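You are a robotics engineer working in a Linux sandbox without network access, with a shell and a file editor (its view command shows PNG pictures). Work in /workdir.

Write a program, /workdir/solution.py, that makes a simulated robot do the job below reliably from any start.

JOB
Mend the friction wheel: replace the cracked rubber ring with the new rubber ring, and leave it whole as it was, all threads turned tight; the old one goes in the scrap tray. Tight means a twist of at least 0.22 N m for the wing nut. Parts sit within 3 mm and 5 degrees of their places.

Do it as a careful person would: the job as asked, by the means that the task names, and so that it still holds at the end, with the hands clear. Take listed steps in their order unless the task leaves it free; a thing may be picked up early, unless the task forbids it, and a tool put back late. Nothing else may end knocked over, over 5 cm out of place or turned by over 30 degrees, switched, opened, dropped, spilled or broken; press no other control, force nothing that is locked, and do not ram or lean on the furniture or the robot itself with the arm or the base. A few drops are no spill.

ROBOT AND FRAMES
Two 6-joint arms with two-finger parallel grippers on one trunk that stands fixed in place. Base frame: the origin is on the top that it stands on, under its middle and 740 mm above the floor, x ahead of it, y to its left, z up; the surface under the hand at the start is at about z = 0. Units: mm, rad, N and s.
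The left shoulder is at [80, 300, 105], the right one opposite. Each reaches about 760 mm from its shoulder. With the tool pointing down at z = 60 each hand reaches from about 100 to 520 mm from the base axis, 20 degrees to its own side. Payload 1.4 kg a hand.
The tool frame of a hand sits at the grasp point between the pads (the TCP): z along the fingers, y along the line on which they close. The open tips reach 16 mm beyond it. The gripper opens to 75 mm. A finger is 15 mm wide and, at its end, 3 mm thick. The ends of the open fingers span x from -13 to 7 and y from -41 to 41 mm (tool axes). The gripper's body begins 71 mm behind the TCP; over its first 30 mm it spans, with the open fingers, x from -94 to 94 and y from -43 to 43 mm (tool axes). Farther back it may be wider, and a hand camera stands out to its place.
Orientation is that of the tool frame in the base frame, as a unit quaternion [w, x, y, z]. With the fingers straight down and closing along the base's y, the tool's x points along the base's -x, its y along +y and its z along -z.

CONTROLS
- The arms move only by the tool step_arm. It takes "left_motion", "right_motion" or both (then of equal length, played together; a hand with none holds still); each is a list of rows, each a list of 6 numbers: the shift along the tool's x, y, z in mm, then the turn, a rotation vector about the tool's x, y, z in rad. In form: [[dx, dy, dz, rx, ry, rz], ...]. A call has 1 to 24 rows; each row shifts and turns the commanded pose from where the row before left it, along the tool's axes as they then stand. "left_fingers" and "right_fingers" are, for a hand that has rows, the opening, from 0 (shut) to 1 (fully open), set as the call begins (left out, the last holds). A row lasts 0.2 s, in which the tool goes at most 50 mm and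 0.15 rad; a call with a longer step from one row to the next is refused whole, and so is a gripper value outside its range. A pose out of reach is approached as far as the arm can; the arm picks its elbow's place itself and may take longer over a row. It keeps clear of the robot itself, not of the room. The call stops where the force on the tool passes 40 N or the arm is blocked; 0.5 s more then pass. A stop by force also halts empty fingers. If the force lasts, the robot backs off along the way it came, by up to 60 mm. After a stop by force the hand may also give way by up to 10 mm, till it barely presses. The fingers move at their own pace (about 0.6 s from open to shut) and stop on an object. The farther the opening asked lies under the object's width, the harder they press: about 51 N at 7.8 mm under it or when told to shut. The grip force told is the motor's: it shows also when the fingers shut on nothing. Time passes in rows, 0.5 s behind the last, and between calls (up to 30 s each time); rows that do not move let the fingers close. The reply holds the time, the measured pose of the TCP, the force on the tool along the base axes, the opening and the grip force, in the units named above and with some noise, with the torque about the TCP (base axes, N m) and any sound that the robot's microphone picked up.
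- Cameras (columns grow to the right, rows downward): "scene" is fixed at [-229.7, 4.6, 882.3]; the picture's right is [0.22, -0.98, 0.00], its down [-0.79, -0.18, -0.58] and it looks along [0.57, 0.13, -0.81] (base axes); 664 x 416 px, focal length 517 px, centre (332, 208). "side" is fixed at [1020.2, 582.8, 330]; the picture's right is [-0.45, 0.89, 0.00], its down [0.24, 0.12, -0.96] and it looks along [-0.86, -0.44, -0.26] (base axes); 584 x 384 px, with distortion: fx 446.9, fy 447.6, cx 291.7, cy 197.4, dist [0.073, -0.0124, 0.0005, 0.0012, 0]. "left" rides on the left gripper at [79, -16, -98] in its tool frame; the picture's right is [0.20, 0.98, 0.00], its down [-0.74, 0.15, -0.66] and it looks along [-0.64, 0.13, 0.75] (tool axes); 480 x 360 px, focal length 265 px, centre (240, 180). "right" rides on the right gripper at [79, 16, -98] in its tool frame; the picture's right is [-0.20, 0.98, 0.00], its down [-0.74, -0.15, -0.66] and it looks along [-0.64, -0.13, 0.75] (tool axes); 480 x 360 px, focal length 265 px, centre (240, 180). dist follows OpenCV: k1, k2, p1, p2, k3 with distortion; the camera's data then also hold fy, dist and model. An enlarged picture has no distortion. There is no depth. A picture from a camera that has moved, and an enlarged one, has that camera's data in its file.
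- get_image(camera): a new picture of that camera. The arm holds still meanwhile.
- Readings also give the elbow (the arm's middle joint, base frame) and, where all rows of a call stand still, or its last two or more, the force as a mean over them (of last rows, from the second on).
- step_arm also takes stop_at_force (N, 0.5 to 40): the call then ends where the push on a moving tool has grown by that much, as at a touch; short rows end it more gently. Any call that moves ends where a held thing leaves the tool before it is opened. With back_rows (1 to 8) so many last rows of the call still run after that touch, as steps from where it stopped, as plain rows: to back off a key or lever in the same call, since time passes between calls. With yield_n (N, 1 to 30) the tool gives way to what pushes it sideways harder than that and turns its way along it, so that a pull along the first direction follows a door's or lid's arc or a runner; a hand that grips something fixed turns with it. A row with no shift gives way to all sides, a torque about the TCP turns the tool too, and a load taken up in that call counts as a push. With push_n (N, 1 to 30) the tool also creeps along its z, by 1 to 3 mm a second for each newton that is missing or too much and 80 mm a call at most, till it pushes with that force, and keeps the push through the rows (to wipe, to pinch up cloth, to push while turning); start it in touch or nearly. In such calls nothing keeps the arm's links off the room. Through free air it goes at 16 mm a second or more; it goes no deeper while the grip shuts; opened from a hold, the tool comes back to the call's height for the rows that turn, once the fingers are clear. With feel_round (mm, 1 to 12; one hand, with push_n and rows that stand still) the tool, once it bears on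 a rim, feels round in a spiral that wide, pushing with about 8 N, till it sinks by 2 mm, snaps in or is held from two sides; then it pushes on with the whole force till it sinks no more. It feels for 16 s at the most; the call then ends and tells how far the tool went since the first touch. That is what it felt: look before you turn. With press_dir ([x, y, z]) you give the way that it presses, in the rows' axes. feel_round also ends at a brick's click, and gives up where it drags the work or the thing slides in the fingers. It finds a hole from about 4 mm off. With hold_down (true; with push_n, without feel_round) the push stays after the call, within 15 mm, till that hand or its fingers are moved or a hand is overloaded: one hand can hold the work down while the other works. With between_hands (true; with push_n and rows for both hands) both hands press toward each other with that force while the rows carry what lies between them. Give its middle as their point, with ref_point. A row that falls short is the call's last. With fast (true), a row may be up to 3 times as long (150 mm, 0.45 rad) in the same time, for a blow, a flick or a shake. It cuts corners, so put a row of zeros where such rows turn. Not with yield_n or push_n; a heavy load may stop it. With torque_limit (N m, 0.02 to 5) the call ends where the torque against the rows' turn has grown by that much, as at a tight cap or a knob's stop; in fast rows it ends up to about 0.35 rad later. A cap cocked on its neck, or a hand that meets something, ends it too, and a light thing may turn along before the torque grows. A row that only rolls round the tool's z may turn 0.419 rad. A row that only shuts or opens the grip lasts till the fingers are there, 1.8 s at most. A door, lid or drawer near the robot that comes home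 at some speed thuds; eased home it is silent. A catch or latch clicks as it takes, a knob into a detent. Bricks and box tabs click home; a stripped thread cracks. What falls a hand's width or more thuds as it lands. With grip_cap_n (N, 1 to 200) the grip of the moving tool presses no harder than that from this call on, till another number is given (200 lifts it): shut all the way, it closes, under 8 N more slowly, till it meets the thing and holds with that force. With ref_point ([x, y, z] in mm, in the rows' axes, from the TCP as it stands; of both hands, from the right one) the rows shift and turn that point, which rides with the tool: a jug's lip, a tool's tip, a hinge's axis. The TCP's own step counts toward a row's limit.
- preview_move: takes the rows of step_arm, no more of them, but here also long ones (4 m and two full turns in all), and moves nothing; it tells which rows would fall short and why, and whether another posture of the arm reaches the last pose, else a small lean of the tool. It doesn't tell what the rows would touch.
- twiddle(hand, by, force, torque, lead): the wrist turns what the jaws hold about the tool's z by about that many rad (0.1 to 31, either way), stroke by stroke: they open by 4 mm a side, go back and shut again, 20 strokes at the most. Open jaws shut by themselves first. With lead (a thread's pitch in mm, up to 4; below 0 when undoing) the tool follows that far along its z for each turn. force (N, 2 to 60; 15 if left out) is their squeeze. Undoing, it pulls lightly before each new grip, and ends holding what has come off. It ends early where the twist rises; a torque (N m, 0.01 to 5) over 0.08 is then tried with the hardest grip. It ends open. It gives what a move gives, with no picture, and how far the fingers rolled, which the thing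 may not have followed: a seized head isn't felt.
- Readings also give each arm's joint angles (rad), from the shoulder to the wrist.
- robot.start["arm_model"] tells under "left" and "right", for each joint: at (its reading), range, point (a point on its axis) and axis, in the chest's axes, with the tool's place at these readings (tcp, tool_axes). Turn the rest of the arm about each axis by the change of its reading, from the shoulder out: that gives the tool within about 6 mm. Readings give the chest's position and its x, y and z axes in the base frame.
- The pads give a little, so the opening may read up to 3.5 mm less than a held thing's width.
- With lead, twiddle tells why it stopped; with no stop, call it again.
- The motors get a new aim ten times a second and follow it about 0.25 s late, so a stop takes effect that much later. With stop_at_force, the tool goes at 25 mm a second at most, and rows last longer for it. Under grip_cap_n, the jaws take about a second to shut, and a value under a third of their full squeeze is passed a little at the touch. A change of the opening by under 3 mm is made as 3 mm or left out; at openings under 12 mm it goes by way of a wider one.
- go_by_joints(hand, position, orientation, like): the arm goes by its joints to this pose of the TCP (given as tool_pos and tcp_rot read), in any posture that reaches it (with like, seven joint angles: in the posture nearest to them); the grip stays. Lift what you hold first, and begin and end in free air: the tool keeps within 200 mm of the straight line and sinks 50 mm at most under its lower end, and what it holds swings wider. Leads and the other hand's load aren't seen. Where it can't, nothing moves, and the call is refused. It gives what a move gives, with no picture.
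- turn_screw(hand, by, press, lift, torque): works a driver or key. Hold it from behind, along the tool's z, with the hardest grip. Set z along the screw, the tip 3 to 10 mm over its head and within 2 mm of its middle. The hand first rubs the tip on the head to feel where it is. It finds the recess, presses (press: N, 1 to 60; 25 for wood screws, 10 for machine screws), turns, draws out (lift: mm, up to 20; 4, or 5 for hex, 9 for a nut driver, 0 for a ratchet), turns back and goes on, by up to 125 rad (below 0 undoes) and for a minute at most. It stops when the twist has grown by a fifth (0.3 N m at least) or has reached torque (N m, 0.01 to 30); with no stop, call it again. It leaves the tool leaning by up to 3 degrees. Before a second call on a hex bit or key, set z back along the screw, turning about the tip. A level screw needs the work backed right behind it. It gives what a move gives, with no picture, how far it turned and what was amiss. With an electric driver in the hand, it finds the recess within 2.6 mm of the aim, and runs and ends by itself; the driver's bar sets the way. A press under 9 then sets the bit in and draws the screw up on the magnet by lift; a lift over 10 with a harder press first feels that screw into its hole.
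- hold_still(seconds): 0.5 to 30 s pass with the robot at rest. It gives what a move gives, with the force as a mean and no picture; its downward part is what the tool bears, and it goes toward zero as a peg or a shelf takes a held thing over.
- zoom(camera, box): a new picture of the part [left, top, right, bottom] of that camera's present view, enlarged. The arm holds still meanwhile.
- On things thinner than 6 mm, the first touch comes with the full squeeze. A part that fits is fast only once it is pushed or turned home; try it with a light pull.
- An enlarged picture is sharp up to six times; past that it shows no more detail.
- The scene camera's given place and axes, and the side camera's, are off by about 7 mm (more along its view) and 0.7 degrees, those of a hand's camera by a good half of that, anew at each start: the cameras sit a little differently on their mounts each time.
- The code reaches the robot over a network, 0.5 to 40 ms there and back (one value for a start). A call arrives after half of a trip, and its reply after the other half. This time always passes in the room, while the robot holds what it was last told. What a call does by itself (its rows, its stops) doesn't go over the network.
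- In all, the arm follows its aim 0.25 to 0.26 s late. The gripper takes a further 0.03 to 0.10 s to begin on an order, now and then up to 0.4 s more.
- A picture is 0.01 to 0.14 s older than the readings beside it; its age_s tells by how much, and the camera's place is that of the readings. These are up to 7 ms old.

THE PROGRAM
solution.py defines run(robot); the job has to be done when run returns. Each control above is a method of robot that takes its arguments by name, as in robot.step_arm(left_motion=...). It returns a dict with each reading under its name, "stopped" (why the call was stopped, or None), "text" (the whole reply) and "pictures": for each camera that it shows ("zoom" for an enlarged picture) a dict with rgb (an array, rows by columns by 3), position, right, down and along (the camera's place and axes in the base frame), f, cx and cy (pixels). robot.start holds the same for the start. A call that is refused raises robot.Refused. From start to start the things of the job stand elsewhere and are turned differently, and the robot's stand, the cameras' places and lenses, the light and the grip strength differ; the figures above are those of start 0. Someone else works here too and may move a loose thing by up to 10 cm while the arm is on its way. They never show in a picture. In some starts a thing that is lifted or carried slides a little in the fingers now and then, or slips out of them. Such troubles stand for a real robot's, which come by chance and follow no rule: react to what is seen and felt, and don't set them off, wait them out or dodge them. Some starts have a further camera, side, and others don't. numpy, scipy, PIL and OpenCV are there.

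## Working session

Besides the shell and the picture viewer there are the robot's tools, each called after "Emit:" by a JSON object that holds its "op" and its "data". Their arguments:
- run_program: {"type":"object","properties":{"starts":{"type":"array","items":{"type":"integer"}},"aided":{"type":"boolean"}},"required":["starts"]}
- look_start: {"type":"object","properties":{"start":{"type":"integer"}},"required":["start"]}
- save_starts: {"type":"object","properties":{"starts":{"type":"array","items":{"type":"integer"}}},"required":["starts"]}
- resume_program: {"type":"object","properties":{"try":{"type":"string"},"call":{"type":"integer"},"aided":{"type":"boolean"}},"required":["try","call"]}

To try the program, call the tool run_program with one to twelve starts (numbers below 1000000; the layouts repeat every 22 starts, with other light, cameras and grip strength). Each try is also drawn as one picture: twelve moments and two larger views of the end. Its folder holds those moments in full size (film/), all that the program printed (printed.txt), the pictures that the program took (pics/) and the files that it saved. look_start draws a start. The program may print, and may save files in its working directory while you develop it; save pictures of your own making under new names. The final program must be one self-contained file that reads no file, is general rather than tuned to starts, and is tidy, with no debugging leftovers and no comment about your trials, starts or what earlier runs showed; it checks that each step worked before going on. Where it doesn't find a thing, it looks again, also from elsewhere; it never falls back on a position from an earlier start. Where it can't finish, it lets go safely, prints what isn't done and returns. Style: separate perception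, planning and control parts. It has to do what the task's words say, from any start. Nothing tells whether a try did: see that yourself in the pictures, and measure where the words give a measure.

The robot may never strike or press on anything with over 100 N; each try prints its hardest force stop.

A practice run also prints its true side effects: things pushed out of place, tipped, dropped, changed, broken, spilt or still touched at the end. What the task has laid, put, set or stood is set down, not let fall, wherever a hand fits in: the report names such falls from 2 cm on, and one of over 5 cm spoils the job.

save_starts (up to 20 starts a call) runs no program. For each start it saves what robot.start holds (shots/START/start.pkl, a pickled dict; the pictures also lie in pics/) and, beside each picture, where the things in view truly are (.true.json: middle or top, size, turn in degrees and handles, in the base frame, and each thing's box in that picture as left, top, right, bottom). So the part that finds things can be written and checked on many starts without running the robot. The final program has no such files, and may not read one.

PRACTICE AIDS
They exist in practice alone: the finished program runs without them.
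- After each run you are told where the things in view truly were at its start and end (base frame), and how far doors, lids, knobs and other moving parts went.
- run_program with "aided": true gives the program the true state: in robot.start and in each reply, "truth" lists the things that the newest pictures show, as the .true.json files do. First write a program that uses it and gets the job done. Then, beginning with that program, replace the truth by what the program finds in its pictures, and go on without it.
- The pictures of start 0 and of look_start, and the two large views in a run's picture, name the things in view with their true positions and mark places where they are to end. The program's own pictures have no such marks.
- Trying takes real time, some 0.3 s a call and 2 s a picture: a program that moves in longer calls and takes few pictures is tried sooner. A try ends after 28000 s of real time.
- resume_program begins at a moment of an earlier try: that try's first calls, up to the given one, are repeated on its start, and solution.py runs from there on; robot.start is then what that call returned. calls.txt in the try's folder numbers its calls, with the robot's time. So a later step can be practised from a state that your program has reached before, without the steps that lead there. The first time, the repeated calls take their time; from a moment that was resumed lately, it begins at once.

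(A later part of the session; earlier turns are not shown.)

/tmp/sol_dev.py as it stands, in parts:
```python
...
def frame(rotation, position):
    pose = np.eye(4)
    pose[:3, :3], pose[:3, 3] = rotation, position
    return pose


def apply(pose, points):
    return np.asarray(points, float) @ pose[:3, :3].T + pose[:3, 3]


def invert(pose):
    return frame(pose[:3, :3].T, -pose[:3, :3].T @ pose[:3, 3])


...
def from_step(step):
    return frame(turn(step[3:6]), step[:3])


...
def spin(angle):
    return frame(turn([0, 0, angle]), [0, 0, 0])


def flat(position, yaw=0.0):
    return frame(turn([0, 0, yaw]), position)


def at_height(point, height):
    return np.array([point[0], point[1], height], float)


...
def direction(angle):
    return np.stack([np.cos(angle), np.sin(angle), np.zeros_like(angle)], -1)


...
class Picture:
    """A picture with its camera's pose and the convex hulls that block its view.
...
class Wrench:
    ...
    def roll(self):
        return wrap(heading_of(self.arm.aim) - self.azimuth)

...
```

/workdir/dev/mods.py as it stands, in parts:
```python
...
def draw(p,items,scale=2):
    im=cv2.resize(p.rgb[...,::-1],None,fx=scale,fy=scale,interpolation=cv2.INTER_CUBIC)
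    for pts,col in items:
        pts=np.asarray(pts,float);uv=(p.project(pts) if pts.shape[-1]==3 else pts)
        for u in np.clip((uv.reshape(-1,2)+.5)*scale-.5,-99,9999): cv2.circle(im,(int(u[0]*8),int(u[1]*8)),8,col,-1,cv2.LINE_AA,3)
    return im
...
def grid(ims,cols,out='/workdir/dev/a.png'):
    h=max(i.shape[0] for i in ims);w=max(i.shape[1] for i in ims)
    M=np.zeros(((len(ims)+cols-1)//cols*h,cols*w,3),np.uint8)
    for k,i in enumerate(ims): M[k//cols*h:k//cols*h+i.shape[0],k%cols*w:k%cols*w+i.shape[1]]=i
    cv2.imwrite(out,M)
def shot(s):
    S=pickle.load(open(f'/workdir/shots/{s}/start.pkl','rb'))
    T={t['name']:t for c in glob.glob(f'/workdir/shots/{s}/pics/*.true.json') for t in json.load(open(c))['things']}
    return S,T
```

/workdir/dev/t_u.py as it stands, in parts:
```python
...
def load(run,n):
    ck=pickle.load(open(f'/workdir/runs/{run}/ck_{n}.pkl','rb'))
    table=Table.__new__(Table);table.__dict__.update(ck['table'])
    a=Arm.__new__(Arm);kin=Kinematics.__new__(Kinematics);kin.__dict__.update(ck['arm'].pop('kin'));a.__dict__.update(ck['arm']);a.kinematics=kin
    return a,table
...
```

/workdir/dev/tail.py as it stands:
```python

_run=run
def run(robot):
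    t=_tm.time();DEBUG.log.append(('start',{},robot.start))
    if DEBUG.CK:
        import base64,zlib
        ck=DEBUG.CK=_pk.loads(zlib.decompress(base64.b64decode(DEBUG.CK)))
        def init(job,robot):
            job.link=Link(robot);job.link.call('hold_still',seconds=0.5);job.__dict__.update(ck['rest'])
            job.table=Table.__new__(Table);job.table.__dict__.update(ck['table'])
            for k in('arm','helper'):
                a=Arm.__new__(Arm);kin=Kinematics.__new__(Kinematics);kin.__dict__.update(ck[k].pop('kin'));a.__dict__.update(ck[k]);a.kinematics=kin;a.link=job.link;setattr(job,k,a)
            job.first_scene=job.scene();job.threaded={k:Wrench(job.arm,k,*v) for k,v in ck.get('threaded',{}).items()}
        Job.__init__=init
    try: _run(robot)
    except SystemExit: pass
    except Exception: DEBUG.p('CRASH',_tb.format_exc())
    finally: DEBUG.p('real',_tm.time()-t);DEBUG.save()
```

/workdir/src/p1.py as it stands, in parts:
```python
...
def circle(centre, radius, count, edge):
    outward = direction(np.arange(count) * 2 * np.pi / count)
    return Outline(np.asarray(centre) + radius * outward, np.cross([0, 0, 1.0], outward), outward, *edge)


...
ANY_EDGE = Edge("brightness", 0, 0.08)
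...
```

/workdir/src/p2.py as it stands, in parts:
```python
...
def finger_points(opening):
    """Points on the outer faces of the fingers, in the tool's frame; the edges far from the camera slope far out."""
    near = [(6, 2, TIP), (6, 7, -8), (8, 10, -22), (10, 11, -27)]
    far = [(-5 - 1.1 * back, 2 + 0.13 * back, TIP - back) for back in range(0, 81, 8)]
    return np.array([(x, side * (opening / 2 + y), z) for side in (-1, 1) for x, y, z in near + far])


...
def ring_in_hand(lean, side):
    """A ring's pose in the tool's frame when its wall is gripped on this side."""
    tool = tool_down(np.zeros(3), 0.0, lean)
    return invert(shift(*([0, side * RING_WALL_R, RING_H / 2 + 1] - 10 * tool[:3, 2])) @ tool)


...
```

View /workdir/dev/a.png

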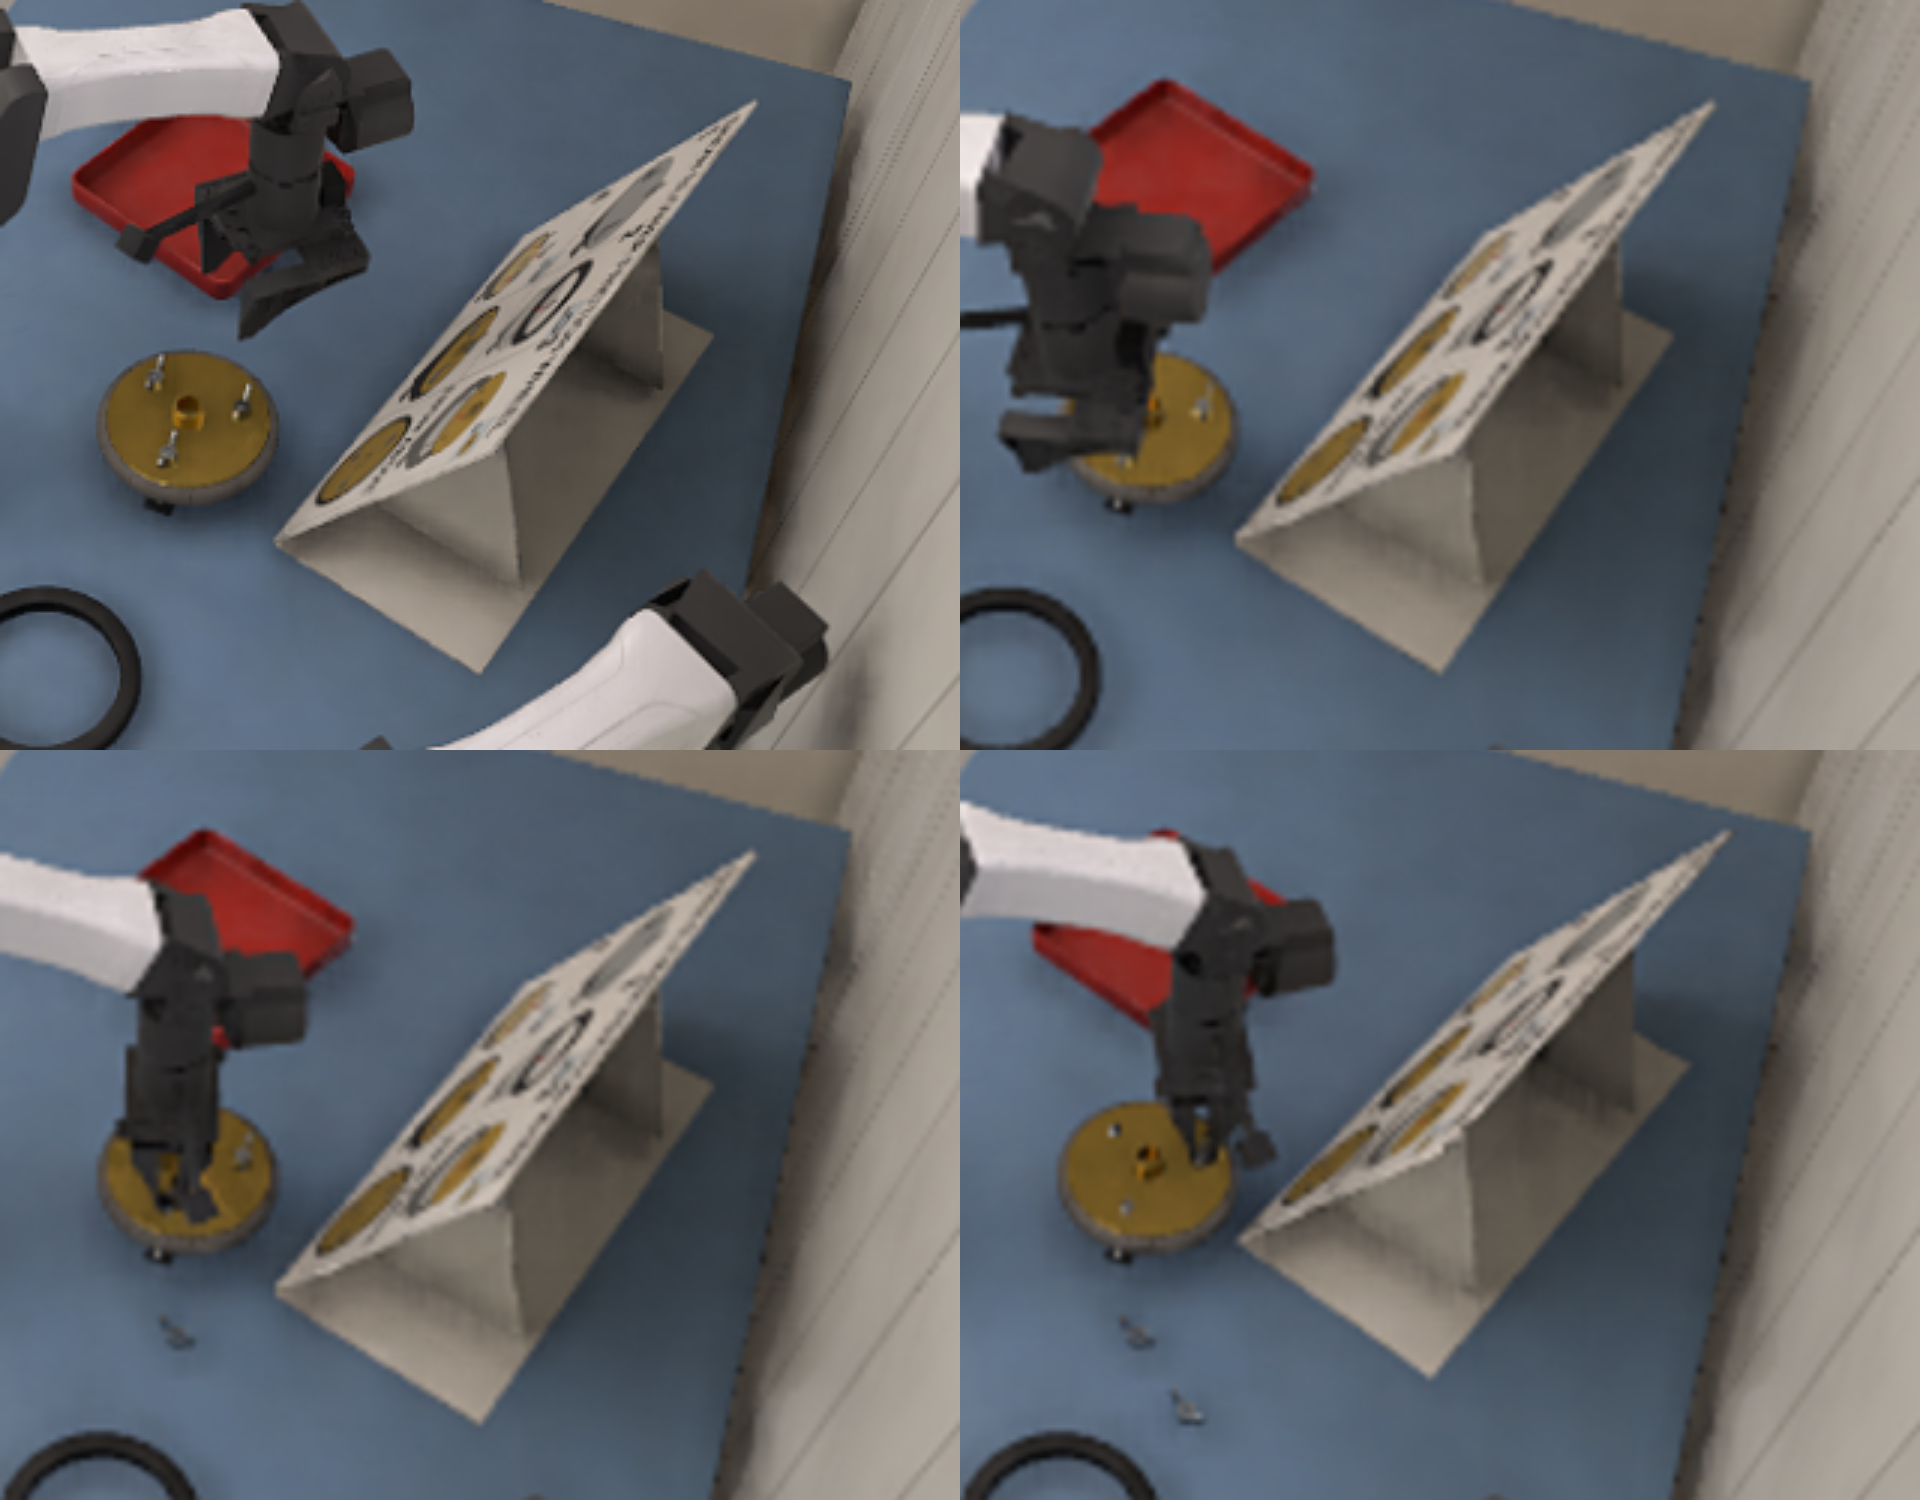

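```bash
cd /workdir && cp solution.py /tmp/sol_dev.py && python - <<'E'
import pickle
L=pickle.load(open('runs/035_start89/log.pkl','rb'))
rows=L[132][1]['left_motion']
open('solution.py','w').write('''
def run(robot):
    def show(r):
        t = robot.get_image(camera="scene")["truth"]
        print(r["t"], r["left_tool_pos"], r["left_contact_force"], [(x["centre"], x["yaw"]) for x in t if x["name"] == "leaflet"])
    show(robot.start)
    for row in %r:
        show(robot.step_arm(left_motion=[row]))
'''%rows)
E
```

```text
(no output)
```

Emit:
{"op": "resume_program", "data": {"try": "035_start89", "call": 131, "aided": true}}

```text
start 89: the program ran to its end; ended at 294 s after 17 calls; force stops 0; side effects: none; picture: runs/036_start89/film.png
truly, at the start (base frame, mm): new rubber ring middle [145.0, 78.0, 8.0], turned -43.0 degrees; clamp plate middle [332.0, 233.0, 56.0], turned -135.0 degrees; wing nut middle [301.0, 202.0, 59.0], turned -135.0 degrees; wing nut middle [376.0, 222.0, 59.0], turned -135.0 degrees; wing nut middle [321.0, 277.0, 59.0], turned -135.0 degrees; cracked rubber ring middle [332.0, 233.0, 38.0], turned -135.0 degrees; scrap top [473.0, 499.0, 4.0], turned -155.0 degrees; leaflet middle [591.0, 147.0, 133.0], turned -149.0 degrees; scrap tray middle [473.0, 499.0, 15.0], turned -155.0 degrees
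truly, at the end (base frame, mm): new rubber ring middle [156.0, -15.0, 8.0], turned -45.0 degrees; clamp plate middle [332.0, 233.0, 56.0], turned -135.0 degrees; wing nut middle [282.0, 38.0, 10.0], turned 109.0 degrees; wing nut middle [376.0, 222.0, 59.0], turned -135.0 degrees; wing nut middle [273.0, 113.0, 10.0], turned 117.0 degrees; cracked rubber ring middle [332.0, 233.0, 38.0], turned -135.0 degrees; scrap top [473.0, 499.0, 4.0], turned -155.0 degrees; leaflet middle [598.0, 155.0, 133.0], turned -150.0 degrees; scrap tray middle [473.0, 499.0, 15.0], turned -155.0 degrees
287.4 [285.6, 43.0, 90.5] [0.4, -0.8, 0.1] [([591.0, 147.0, 133.0], -149.0)]
288.2 [298.1, 68.2, 94.0] [-1.7, 0.8, -0.8] [([591.0, 147.0, 133.0], -149.0)]
289.0 [309.9, 92.9, 93.4] [0.0, -0.9, -1.4] [([593.0, 150.0, 133.0], -150.0)]
289.8 [324.6, 118.8, 93.6] [1.8, -2.2, 0.6] [([598.0, 155.0, 133.0], -150.0)]
290.6 [337.9, 145.3, 94.7] [-0.5, 0.5, -1.0] [([598.0, 155.0, 133.0], -150.0)]
291.4 [350.5, 171.7, 95.4] [2.4, -2.0, 0.9] [([598.0, 155.0, 133.0], -150.0)]
292.2 [362.4, 198.6, 96.2] [-0.8, 0.9, 0.0] [([598.0, 155.0, 133.0], -150.0)]
293.1 [374.8, 222.7, 97.8] [-3.0, 1.1, -1.6] [([598.0, 155.0, 133.0], -150.0)]
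293.9 [375.5, 223.3, 97.9] [-0.2, -0.7, 0.0] [([598.0, 155.0, 133.0], -150.0)]
```

```bash
cd /workdir && cp /tmp/sol_dev.py solution.py && ls shots | tr '\n' ' ' && python - <<'E'
exec(open('/workdir/dev/mods.py').read())
for s in range(22):
    S,T=shot(s)
    l=T.get('leaflet');w=T['clamp plate']
    print(s,{k:v for k,v in l.items() if k not in('box','name')} if s<2 else (l['centre'],l['yaw']),w['centre'])
S,T=shot(1)
p=Picture(S['pictures']['scene'],np.ones(3))
l=T['leaflet'];P=flat(l['centre'],np.radians(l['yaw']))
box=np.array([(x,y,z) for x in(-1,1) for y in(-1,1) for z in(-1,1)])*np.array(l['size'])/2
pts=np.concatenate([np.linspace(a,b,30) for a in box for b in box if (a!=b).sum()==1])
ims=[draw(p,[(apply(P,pts),(0,0,255))],2)]
if 'side' in S['pictures']:
    r=S['pictures']['side'];r.setdefault('f',r.get('fx'));ims.append(draw(Picture(r,np.ones(3)),[(apply(P,pts),(0,0,255))],2))
grid(ims,1)
E
```

```text
0 1 10 11 12 13 14 15 16 17 18 19 2 20 21 22 23 24 25 26 27 28 29 3 30 31 32 33 34 35 36 37 38 39 4 5 6 7 8 9 0 {'centre': [606.0, -34.0, 133.0], 'size': [420.0, 193.0, 265.0], 'yaw': -135.0, 'tilt': 0, 'foot_top_z': [0.0, 265.0]} [332.0, 92.0, 56.0]
1 {'centre': [591.0, 147.0, 133.0], 'size': [420.0, 193.0, 265.0], 'yaw': -149.0, 'tilt': 0, 'foot_top_z': [0.0, 265.0]} [332.0, 233.0, 56.0]
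2 ([551.0, -69.0, 133.0], -135.0) [297.0, 127.0, 56.0]
3 ([617.0, 36.0, 133.0], -133.0) [368.0, 198.0, 56.0]
4 ([612.0, -21.0, 133.0], -144.0) [438.0, 198.0, 56.0]
5 ([694.0, 121.0, 133.0], -126.0) [403.0, 233.0, 56.0]
6 ([692.0, 66.0, 133.0], -136.0) [438.0, 198.0, 56.0]
7 ([625.0, -74.0, 133.0], -133.0) [403.0, 163.0, 56.0]
8 ([606.0, -94.0, 133.0], -135.0) [438.0, 198.0, 56.0]
9 ([557.0, -68.0, 133.0], -126.0) [438.0, 198.0, 56.0]
10 ([656.0, 135.0, 133.0], -143.0) [403.0, 233.0, 56.0]
11 ([577.0, -24.0, 133.0], -141.0) [332.0, 163.0, 56.0]
12 ([679.0, 77.0, 133.0], -132.0) [403.0, 233.0, 56.0]
13 ([618.0, -14.0, 133.0], -116.0) [368.0, 127.0, 56.0]
14 ([624.0, -67.0, 133.0], -137.0) [332.0, 92.0, 56.0]
15 ([652.0, -32.0, 133.0], -131.0) [368.0, 127.0, 56.0]
16 ([658.0, 8.0, 133.0], -130.0) [438.0, 198.0, 56.0]
17 ([679.0, -44.0, 133.0], -133.0) [403.0, 163.0, 56.0]
18 ([585.0, -110.0, 133.0], -135.0) [368.0, 127.0, 56.0]
19 ([652.0, -16.0, 133.0], -139.0) [368.0, 127.0, 56.0]
20 ([599.0, -9.0, 133.0], -117.0) [368.0, 127.0, 56.0]
21 ([625.0, 66.0, 133.0], -49.0) [368.0, -127.0, 56.0]
```

View /workdir/dev/a.png

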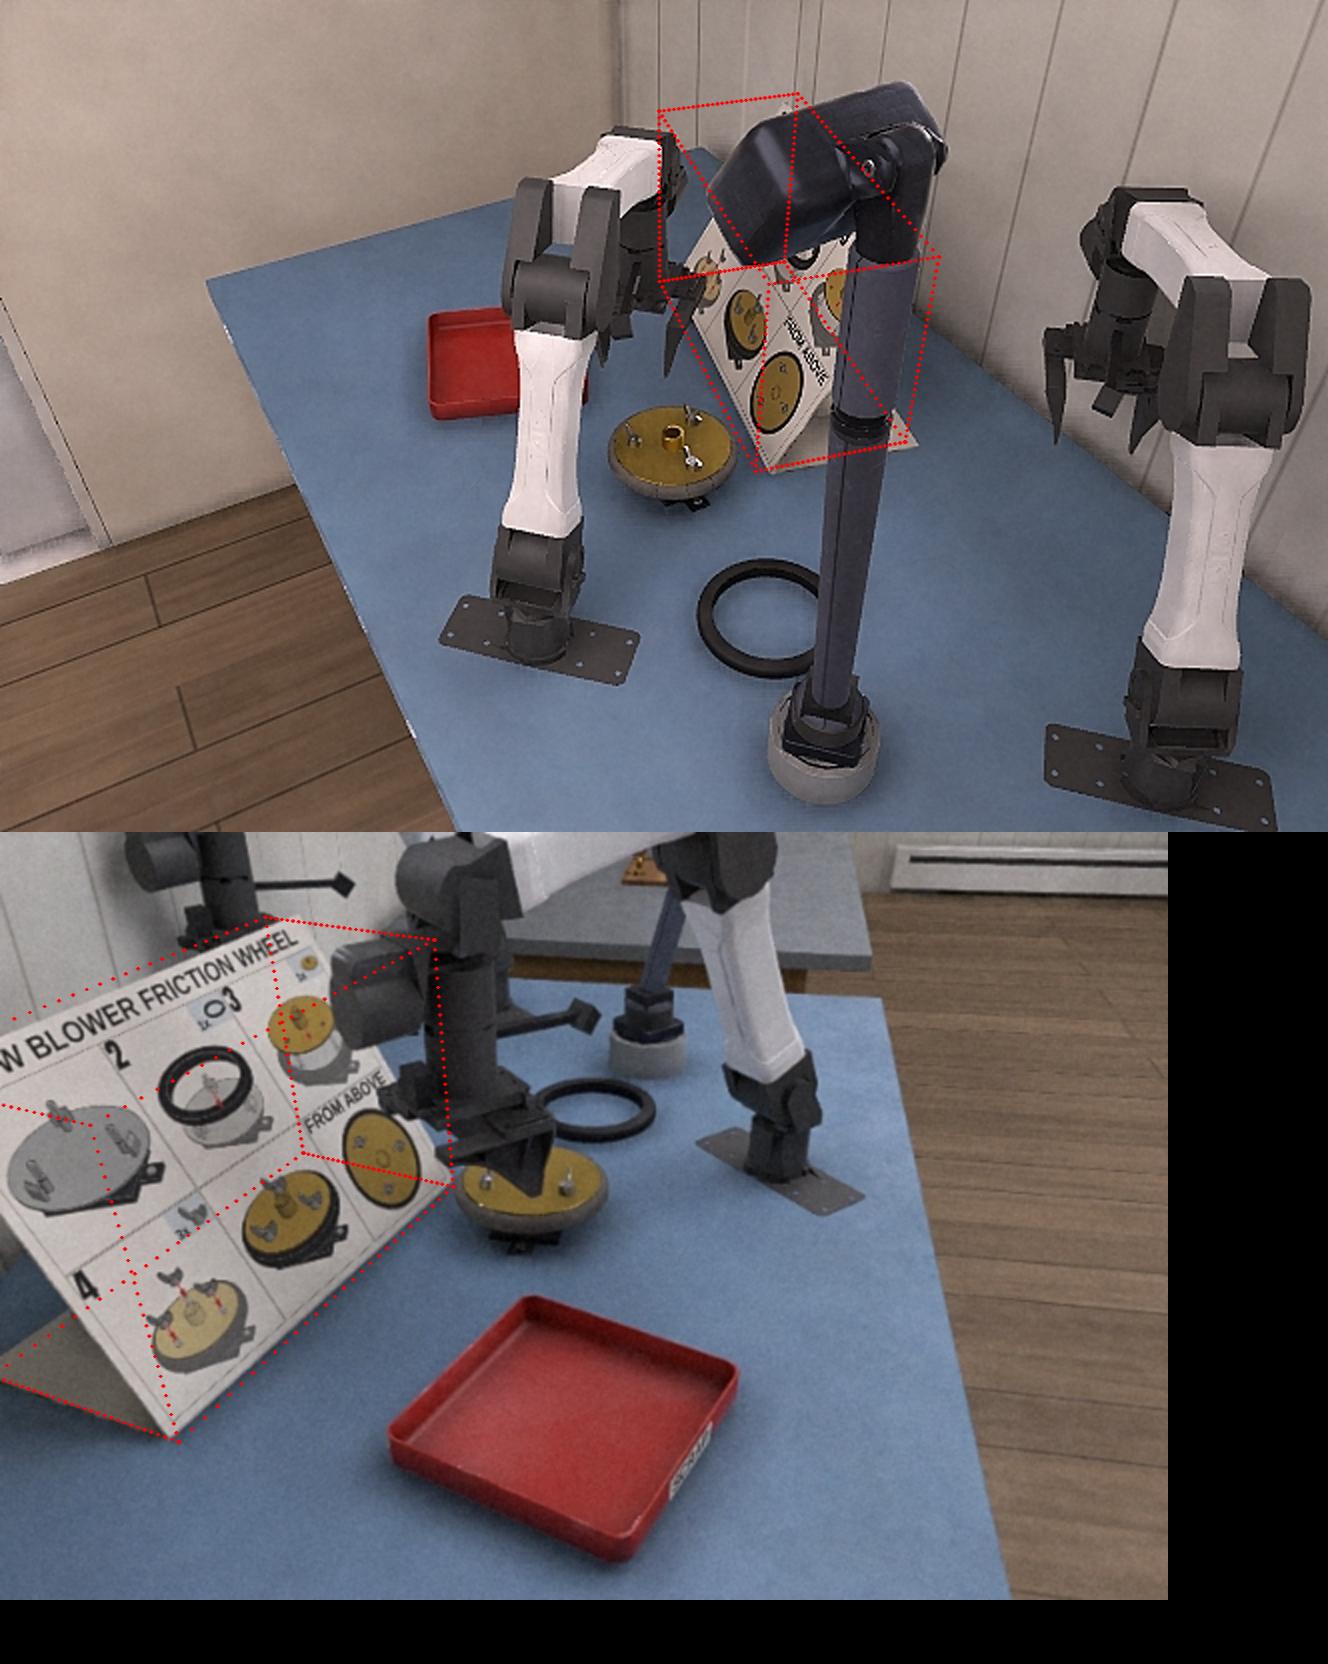

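```bash
cd /workdir && cat > dev/leaf.py <<'E'
exec(open('/workdir/dev/mods.py').read())
import re
def leaflet(lay):
    S,T=shot(lay);l=T['leaflet'];P=flat(at_height(l['centre'],0),np.radians(l['yaw']))
    if apply(invert(P),T['clamp plate']['centre'])[1]>0: P=P@spin(np.pi)
    return P
def sd(P,pts):
    q=apply(invert(P),pts);x,y,z=q[...,0],q[...,1],q[...,2]
    tri=np.array([(-96.5,0),(56.5,265),(96.5,0)]);p2=np.stack([y,z],-1);ds=[];ins=[]
    for a,b in zip(tri,np.roll(tri,-1,0)):
        t=np.clip((p2-a)@(b-a)/((b-a)@(b-a)),0,1);ds.append(np.linalg.norm(p2-a-t[...,None]*(b-a),axis=-1));ins.append((b-a)[0]*(p2-a)[...,1]-(b-a)[1]*(p2-a)[...,0]<0)
    d=np.min(ds,0)*np.where(np.all(ins,0),-1,1);e=np.abs(x)-210
    return np.where((d<0)|(e<0),np.maximum(d,e),np.hypot(d,e))
def hand(T,op,sh):
    pts=np.r_[finger_points(op),[(-94,y,z) for y in(-43,0,43) for z in(-71,-101)],[(94,y,z) for y in(-30,0,30) for z in(-85,-110)]]
    w=apply(T,pts);c=apply(T,[0,0,-185]);az=np.arctan2(c[1]-sh[1],c[0]-sh[0]);out=direction(az);out=out-T[:3,2]*(out@T[:3,2]);out/=np.linalg.norm(out)
    side=np.cross(T[:3,2],out)
    return np.r_[w,[c+95*out+30*(np.cos(a)*T[:3,2]+np.sin(a)*side) for a in np.arange(8)*np.pi/4]]
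def rp(r,side):
    w,x,y,z=r[side+'_tcp_rot'];return frame(Rotation.from_quat([x,y,z,w]).as_matrix(),r[side+'_tool_pos'])
if __name__=='__main__':
  LIM=float(sys.argv[1])
  for run in sorted([g[5:] for a in sys.argv[2:] for g in glob.glob(f'runs/{a}_start*')],key=lambda r:int(r.split('start')[1])%22):
    lay=int(run.split('start')[1])%22;P=leaflet(lay)
    L=pickle.load(open(f'runs/{run}/log.pkl','rb'));txt=open(f'runs/{run}/out.txt').read()
    marks=[(int(m[1]),m[2]) for m in re.finditer(r'\[(-?\d+) \d+s\] ===== (.*) \(ck',txt)]
    plans=[(int(m[1]),float(m[2]),int(m[3])) for m in re.finditer(r'\[(\d+) \d+s\] plan \w+ ring \(([\d.]+), (-?1)',txt)]
    last=None;worst={}
    for i,(c,a,r) in enumerate(L):
        if c=='step_arm' and last is not None:
            side='left' if 'left_motion' in a else 'right';T=rp(last,side);sh=[80,300 if side=='left' else -300];op=r[side+'_opening']
            step=[n for k,n in marks if k<i][-1];load=np.zeros((0,3))
            if 'ring' in step and 12<op<19 and 12<last[side+'_opening']<19:
                _,lean,sd_=[p for p in plans if p[0]<i][-1];load=apply(ring_in_hand(lean,sd_),circle((0,0,8),76,36,ANY_EDGE).points)
            if 'plate' in step and 23<op<29: load=circle((0,0,21),68,36,ANY_EDGE).points
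            for row in a[side+'_motion']:
                for f in (0.5,1):
                    U=T@from_step(np.array(row)*f);d=sd(P,np.r_[hand(U,op,sh),apply(U,load)])
                    if d.min()<worst.get(step,(LIM,))[0]: worst[step]=(d.min(),i,side[0],'load' if d.argmin()>=50 else 'motor' if d.argmin()>=42 else 'cam' if d.argmin()>=36 else 'fing',U[:3,3].round())
                T=U
        if 'left_tool_pos' in r: last=r
    if worst: print(lay,run,'; '.join('%s: %.0f @%d %s %s %s'%(k[:16],*v) for k,v in worst.items()))
E
python dev/leaf.py 30 030 031 032 035 | cut -c1-420
```

```text
0 031_start66 find the wheel: 26 @1 r fing [ 392. -300.  120.]
0 035_start88 find the wheel: 26 @1 r fing [ 392. -300.  119.]
1 031_start67 take off nut 1: 27 @68 l fing [279.  71.  93.]; take off nut 2: 26 @81 l fing [282.  88.  93.]; take off nut 3: 12 @130 l fing [297.  81.  95.]; screw nut 1 back: 26 @315 l fing [282.  88.  93.]
1 035_start89 take off nut 1: 12 @76 l fing [275. 119.  13.]; take off nut 2: 19 @119 l fing [286.  65.  93.]; take off nut 3: 6 @132 l fing [305.  82.  92.]; screw nut 1 back: 29 @334 l fing [273. 121.  55.]; screw nut 2 back: 18 @407 l fing [289.  77.  95.]
7 031_start73 find the wheel: 17 @1 r fing [ 383. -224.  124.]
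7 035_start95 find the wheel: 17 @1 r fing [ 383. -224.  123.]
10 032_start76 take off nut 3: 29 @173 l fing [342. 107.  15.]
14 030_start58 find the wheel: 14 @1 r fing [ 392. -297.  128.]
14 032_start80 find the wheel: 14 @1 r fing [ 394. -298.  120.]
21 031_start65 find the wheel: 18 @1 l fing [392. 297. 120.]
21 031_start87 find the wheel: 18 @1 l fing [392. 297. 117.]
21 031_start109 find the wheel: 18 @1 l fing [392. 297. 117.]
```

```bash
cd /workdir && python - <<'E'
import pickle,numpy as np,glob,re
np.set_printoptions(precision=1,suppress=True)
for run,rng in (('035_start92',list(range(224,247))),('035_start96',range(226,234))):
    L=pickle.load(open(f'runs/{run}/log.pkl','rb'))
    for i in rng:
        c,a,r=L[i]
        if c=='step_arm': print(run[-2:],i,len(a['left_motion']),np.array(r['left_tool_pos']),np.array(r['left_contact_force']),r['left_joint angles'],r['stopped'])
import collections
D=collections.defaultdict(list)
for f in glob.glob('runs/03[0125]_start*/out.txt'):
    for m in re.finditer(r'\] (set down \w+|put \w+|plate|nut)[\w ]*? gap (\S+) .*? F \[(.*?)\]',open(f).read()):
        D[m[1]].append((float(m[3].split()[2]),float(m[2])))
for k,v in D.items(): print(k,len(v),sorted(v)[:9],'med',np.median(v,0))
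E
grep -B6 -A6 "came down on" runs/035_start92/out.txt | cut -c1-150; grep -B8 -A6 "came down on" runs/035_start96/out.txt | cut -c1-150
```

```text
92 224 18 [643.9 373.   51.3] [-6.2  0.  -1.8] [-0.143, 1.016, 0.0, 0.668, 0.887, 1.445, -0.227] None
92 226 1 [649.3 373.1  44. ] [ 4.9  0.3 -0.7] [-0.141, 1.044, 0.0, 0.646, 0.876, 1.445, -0.227] None
92 227 1 [647.8 373.7  38. ] [-0.4  0.4 -1.1] [-0.141, 1.025, 0.0, 0.705, 0.834, 1.449, -0.227] None
92 228 1 [649.4 373.5  43.1] [ 4.4  0.7 -1. ] [-0.141, 1.018, 0.0, 0.702, 0.833, 1.447, -0.234] None
92 229 1 [648.9 373.6  40.7] [ 0.  -1.1 -1.5] [-0.141, 1.025, 0.0, 0.698, 0.836, 1.449, -0.23] None
92 230 1 [649.  373.7  38.6] [ 5.4  0.7 -0.7] [-0.141, 1.019, 0.0, 0.717, 0.82, 1.449, -0.232] None
92 231 1 [647.3 373.   32.4] [-0.1  0.4 -1.7] [-0.141, 1.016, 0.0, 0.745, 0.801, 1.449, -0.23] None
92 232 1 [648.3 373.9  30.7] [-2.1 -0.6 -1.7] [-0.143, 1.016, 0.0, 0.75, 0.792, 1.447, -0.232] None
92 233 1 [649.5 373.7  31.3] [-0.3  0.1 -0.7] [-0.141, 1.016, 0.0, 0.752, 0.785, 1.449, -0.232] None
92 234 7 [650.1 372.3  93.5] [ 1.8  0.1 -0.8] [-0.138, 1.077, 0.0, 0.396, 1.052, 1.45, -0.229] None
92 235 13 [399.1 377.8 229.8] [-0.7 -0.8 -2.6] [-0.213, 0.215, 0.0, 1.157, 1.41, 1.599, -0.005] None
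92 237 17 [638.2 380.   63.8] [-6.7 -1.1 -2.6] [-0.175, 0.976, 0.0, 0.698, 0.901, 1.339, -0.398] None
92 239 1 [633.8 378.4  39. ] [ 3.7  1.8 -0.4] [-0.173, 1.002, 0.0, 0.73, 0.885, 1.342, -0.398] None
92 240 1 [635.9 376.8  39. ] [-6.2 -0.8 -2.4] [-0.171, 1.014, 0.0, 0.707, 0.895, 1.335, -0.405] None
92 241 1 [636.9 377.5  39.2] [-4.2 -0.1 -2. ] [-0.173, 1.002, 0.0, 0.737, 0.869, 1.333, -0.405] None
92 242 1 [635.8 377.   41.2] [-4.7 -0.8 -2.1] [-0.169, 0.99, 0.0, 0.752, 0.862, 1.339, -0.398] None
92 243 1 [637.2 377.   41.8] [ 1.4 -0.5 -1.1] [-0.169, 0.986, 0.0, 0.757, 0.852, 1.339, -0.4] None
92 244 1 [635.5 376.5  37.1] [-2.3 -0.2 -1.8] [-0.169, 0.984, 0.0, 0.778, 0.838, 1.339, -0.4] None
92 245 1 [636.5 377.   35.7] [ 5.2  1.  -1.1] [-0.169, 0.979, 0.0, 0.794, 0.82, 1.339, -0.4] None
92 246 1 [637.6 376.8  34.7] [-0.4  0.1 -0.3] [-0.169, 0.981, 0.0, 0.798, 0.813, 1.339, -0.4] None
96 226 1 [633.5 385.1  61.8] [ 3.3  0.  -1.2] [-0.148, 0.939, 0.0, 0.771, 0.848, 1.588, 0.075] None
96 227 1 [632.3 384.3  63.8] [-4.8 -0.6 -1.8] [-0.145, 0.935, 0.0, 0.77, 0.855, 1.595, 0.075] None
96 228 1 [633.5 383.2  64.4] [ 0.9 -0.1 -1. ] [-0.143, 0.934, 0.0, 0.77, 0.85, 1.595, 0.075] None
96 229 1 [632.7 383.1  58.1] [ 0.3  0.8 -1. ] [-0.143, 0.935, 0.0, 0.791, 0.836, 1.595, 0.075] None
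96 230 1 [633.7 383.4  55.9] [2.7 0.6 0.2] [-0.143, 0.935, 0.0, 0.799, 0.824, 1.595, 0.075] None
96 231 1 [631.8 383.2  47.4] [ 1.5  0.  -1.1] [-0.143, 0.935, 0.0, 0.831, 0.803, 1.595, 0.075] None
96 232 1 [632.9 382.8  44.9] [-5.  -0.3 -2. ] [-0.141, 0.935, 0.0, 0.84, 0.791, 1.595, 0.075] None
96 233 1 [634.2 383.2  47.2] [-4.5 -0.7 -2.7] [-0.143, 0.939, 0.0, 0.827, 0.794, 1.593, 0.075] None
set down nut 152 [(4.6, 2.4), (4.8, 3.3), (4.9, 1.5), (5.1, 0.1), (5.1, 0.3), (5.1, 1.6), (5.2, -1.0), (5.2, -0.9), (5.2, 1.1)] med [7.1 0.6]
set down plate 48 [(0.2, 3.6), (0.8, 0.6), (1.1, 0.6), (1.4, -0.7), (1.7, -0.6), (1.8, -1.1), (1.8, -1.0), (1.8, 1.1), (2.3, -0.8)] med [ 4.8 -0.9]
put old 49 [(-2.7, 20.2), (-1.2, 12.8), (-0.7, 22.0), (0.3, 5.0), (0.9, 6.2), (1.3, 1.9), (1.7, 3.6), (1.7, 9.1), (1.8, 1.5)] med [2.9 3.7]
put new 56 [(1.8, 2.0), (2.0, 2.4), (2.2, 1.1), (2.2, 1.9), (2.6, 1.2), (2.7, 1.7), (2.7, 2.9), (2.9, 0.3), (3.1, -0.3)] med [4.5 1.3]
plate 51 [(0.4, 0.7), (0.6, 0.5), (0.6, 1.7), (0.9, 0.9), (0.9, 1.0), (0.9, 1.9), (1.2, 0.9), (1.3, 0.1), (1.3, 1.1)] med [3.  0.8]
nut 144 [(3.0, -2.4), (3.1, -2.4), (3.1, -1.8), (3.3, -1.5), (3.4, -2.3), (3.4, -1.4), (3.5, -1.5), (3.7, -2.0), (3.7, -1.0)] med [ 7.  -3.5]
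[463 861s] stud [-0.9 -0.6  0. ]
[466 863s]   ~holds screw_on_nut>start_nut>fit_stud 1.15 [12  6  5] [24  6  6]
[466 863s] stud [-1.4 -1.1  0. ]
[475 870s] nut gap -4.1  o 14.7 F [2.1 0.2 4.2] T 0.0 p [-0.5 -0.5 -2.8] h 110 None
[478 877s] pull 0.6  o 14.3 F [-0.3  0.6 -3. ] T 0.04 p [-0.1  0.3 -1. ] h -90 None
[479 881s]   ~regrip  o 30.2 F [ 0.8 -0.5 -0.1] T 0.0 p [-0.2 -1.7  7. ] h 90 None
[479 881s] MISSED the fingers came down on nut 3
[483 887s] wings 81.0 55.704400768092455 None
[485 890s] wings 81.0 56.25577964057297 None
[489 897s]   ~stroke 55.7  o 14.7 F [-0.7  1.2  0.9] T 0.04 p [-1.6 -1.3  1.8] h -89 None
[490 901s]   ~regrip  o 29.6 F [-0.3 -0.5  0.2] T -0.01 p [-0.2 -1.4  2.9] h 90 None
[491 905s]   ~stroke 55.1  o 13.2 F [ 4.2 -2.4  4.4] T 0.03 p [-0.7  0.7  4.1] h -90 None
[492 909s]   ~regrip  o 30.2 F [ 0.8 -0.3  1.3] T 0.0 p [-0.5  0.1  1. ] h 90 None
[326 576s] refit [ 1.1  0.1 -2.4  0.  -0.9  0. ]
[329 577s]   ~holds screw_on_nut>start_nut>fit_stud 1.60 [20  6  6] [24  6  6]
[329 577s] stud [0.1 0.1 0. ]
[331 578s]   ~holds screw_on_nut>start_nut>fit_stud 1.65 [22  5  6] [24  6  6]
[331 578s] stud [ 0.3 -0.2  0. ]
[342 587s] nut gap -4.2  o 14.8 F [0.9 0.2 8.1] T -0.01 p [-0.5 -1.  -3.4] h 110 None
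[345 594s] pull 0.8  o 14.6 F [-0.7  0.9 -7.1] T 0.02 p [-1.   0.4 -1.7] h -90 None
[346 598s]   ~regrip  o 29.7 F [-0.6  0.1  0.8] T 0.0 p [ 1.4 -1.   6.3] h 90 None
[346 598s] MISSED the fingers came down on nut 1
[350 603s] wings 84.0 54.440324252448534 None
[352 606s] wings 87.0 55.09100015834369 None
[356 613s]   ~stroke 55.7  o 15.4 F [ 2.5 -1.   3.4] T 0.06 p [ 0.5 -1.1 -0.3] h -89 None
[357 617s]   ~regrip  o 30.2 F [1.2 0.2 0.8] T 0.03 p [-0.5 -0.8 -0.8] h 90 None
[358 620s]   ~stroke 55.1  o 15.4 F [ 1.1 -1.1  1.4] T 0.1 p [ 0.7  0.4 -1.4] h -89 None
[359 624s]   ~regrip  o 30.5 F [0.1 0.7 0.3] T 0.01 p [ 0.2 -0.4 -0.3] h 90 None
```

```bash
cd /workdir && cat dev/b.py; cat dev/xm.py | head -60
```

```text
#!/usr/bin/env python3
# b.py [ck=path] [stop=prefix] [patch=file] | final
import sys,zlib,base64,py_compile
a=dict(x.split('=',1) if '=' in x else (x,'') for x in sys.argv[1:])
R=lambda f:open('/workdir/'+f).read()
parts=[R(f'src/p{k}.py') for k in range(5)]
if 'final' in a:
    import re
    s='\n'.join(parts)
    s=''.join(l for l in s.splitlines(True) if not l.rstrip().endswith('# dev'))
    s=re.sub(r'\n{4,}','\n\n\n',s)
else:
    s=parts[0]+R('dev/dbg.py')+''.join(parts[1:])+R('dev/tail.py')
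    if 'ck' in a: s+='DEBUG.CK=%r\n'%base64.b64encode(zlib.compress(open(a['ck'],'rb').read())).decode()
    if 'stop' in a: s+='DEBUG.stop=%r\n'%a['stop']
    if 'patch' in a: s+=R(a['patch'])
open('/workdir/solution.py','w').write(s);py_compile.compile('/workdir/solution.py',doraise=True)
# drops a nut again and again, by opening the fingers, on its way between table and stud
_off=Job.take_off_nut
_done=set()
def _trial(job,name):
    arm=job.arm;stud=job.studs[name]
    rng=np.random.default_rng(int(abs(arm.offsets.sum())*1e6)+len(DEBUG.log))
    job.attempt(lambda:job.pick_nut(name))
    arm.rise()
    target=arm.holding_at(flat(stud+[0,0,STUD_TOP+26],arm.azimuth(stud)+rng.uniform(-1.5,1.9)))
    poses=arm.line(arm.aim,target,5)
    poses=[p for p in poses if apart(p[:3,3],job.wheel[:3,3])<110]
    p=poses[int(rng.uniform(0,1)*len(poses))]
    arm.follow(arm.line(arm.aim,p))
    arm.holds=None;arm.follow([arm.aim]*4,26);arm.holds=name
    arm.look()
    DEBUG.p('DROP',name,'r %.0f'%apart(arm.position,job.wheel[:3,3]))
    def step():
        if arm.holds==name and arm.opening>24 and not _flag: _flag.append(1);arm.follow([arm.aim]*3,0)
        job.stand_nut(name)
    _flag=[]
    job.attempt(step,5)
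    DEBUG.p("RECOVERED",DEBUG.nut(arm))
def _steps(job):
    st=_st0(job)[:5]
    return st+[('drop %d'%k,partial(_trial,job,'nut 1')) for k in range(10)]
_st0=Job.steps;Job.steps=_steps
```

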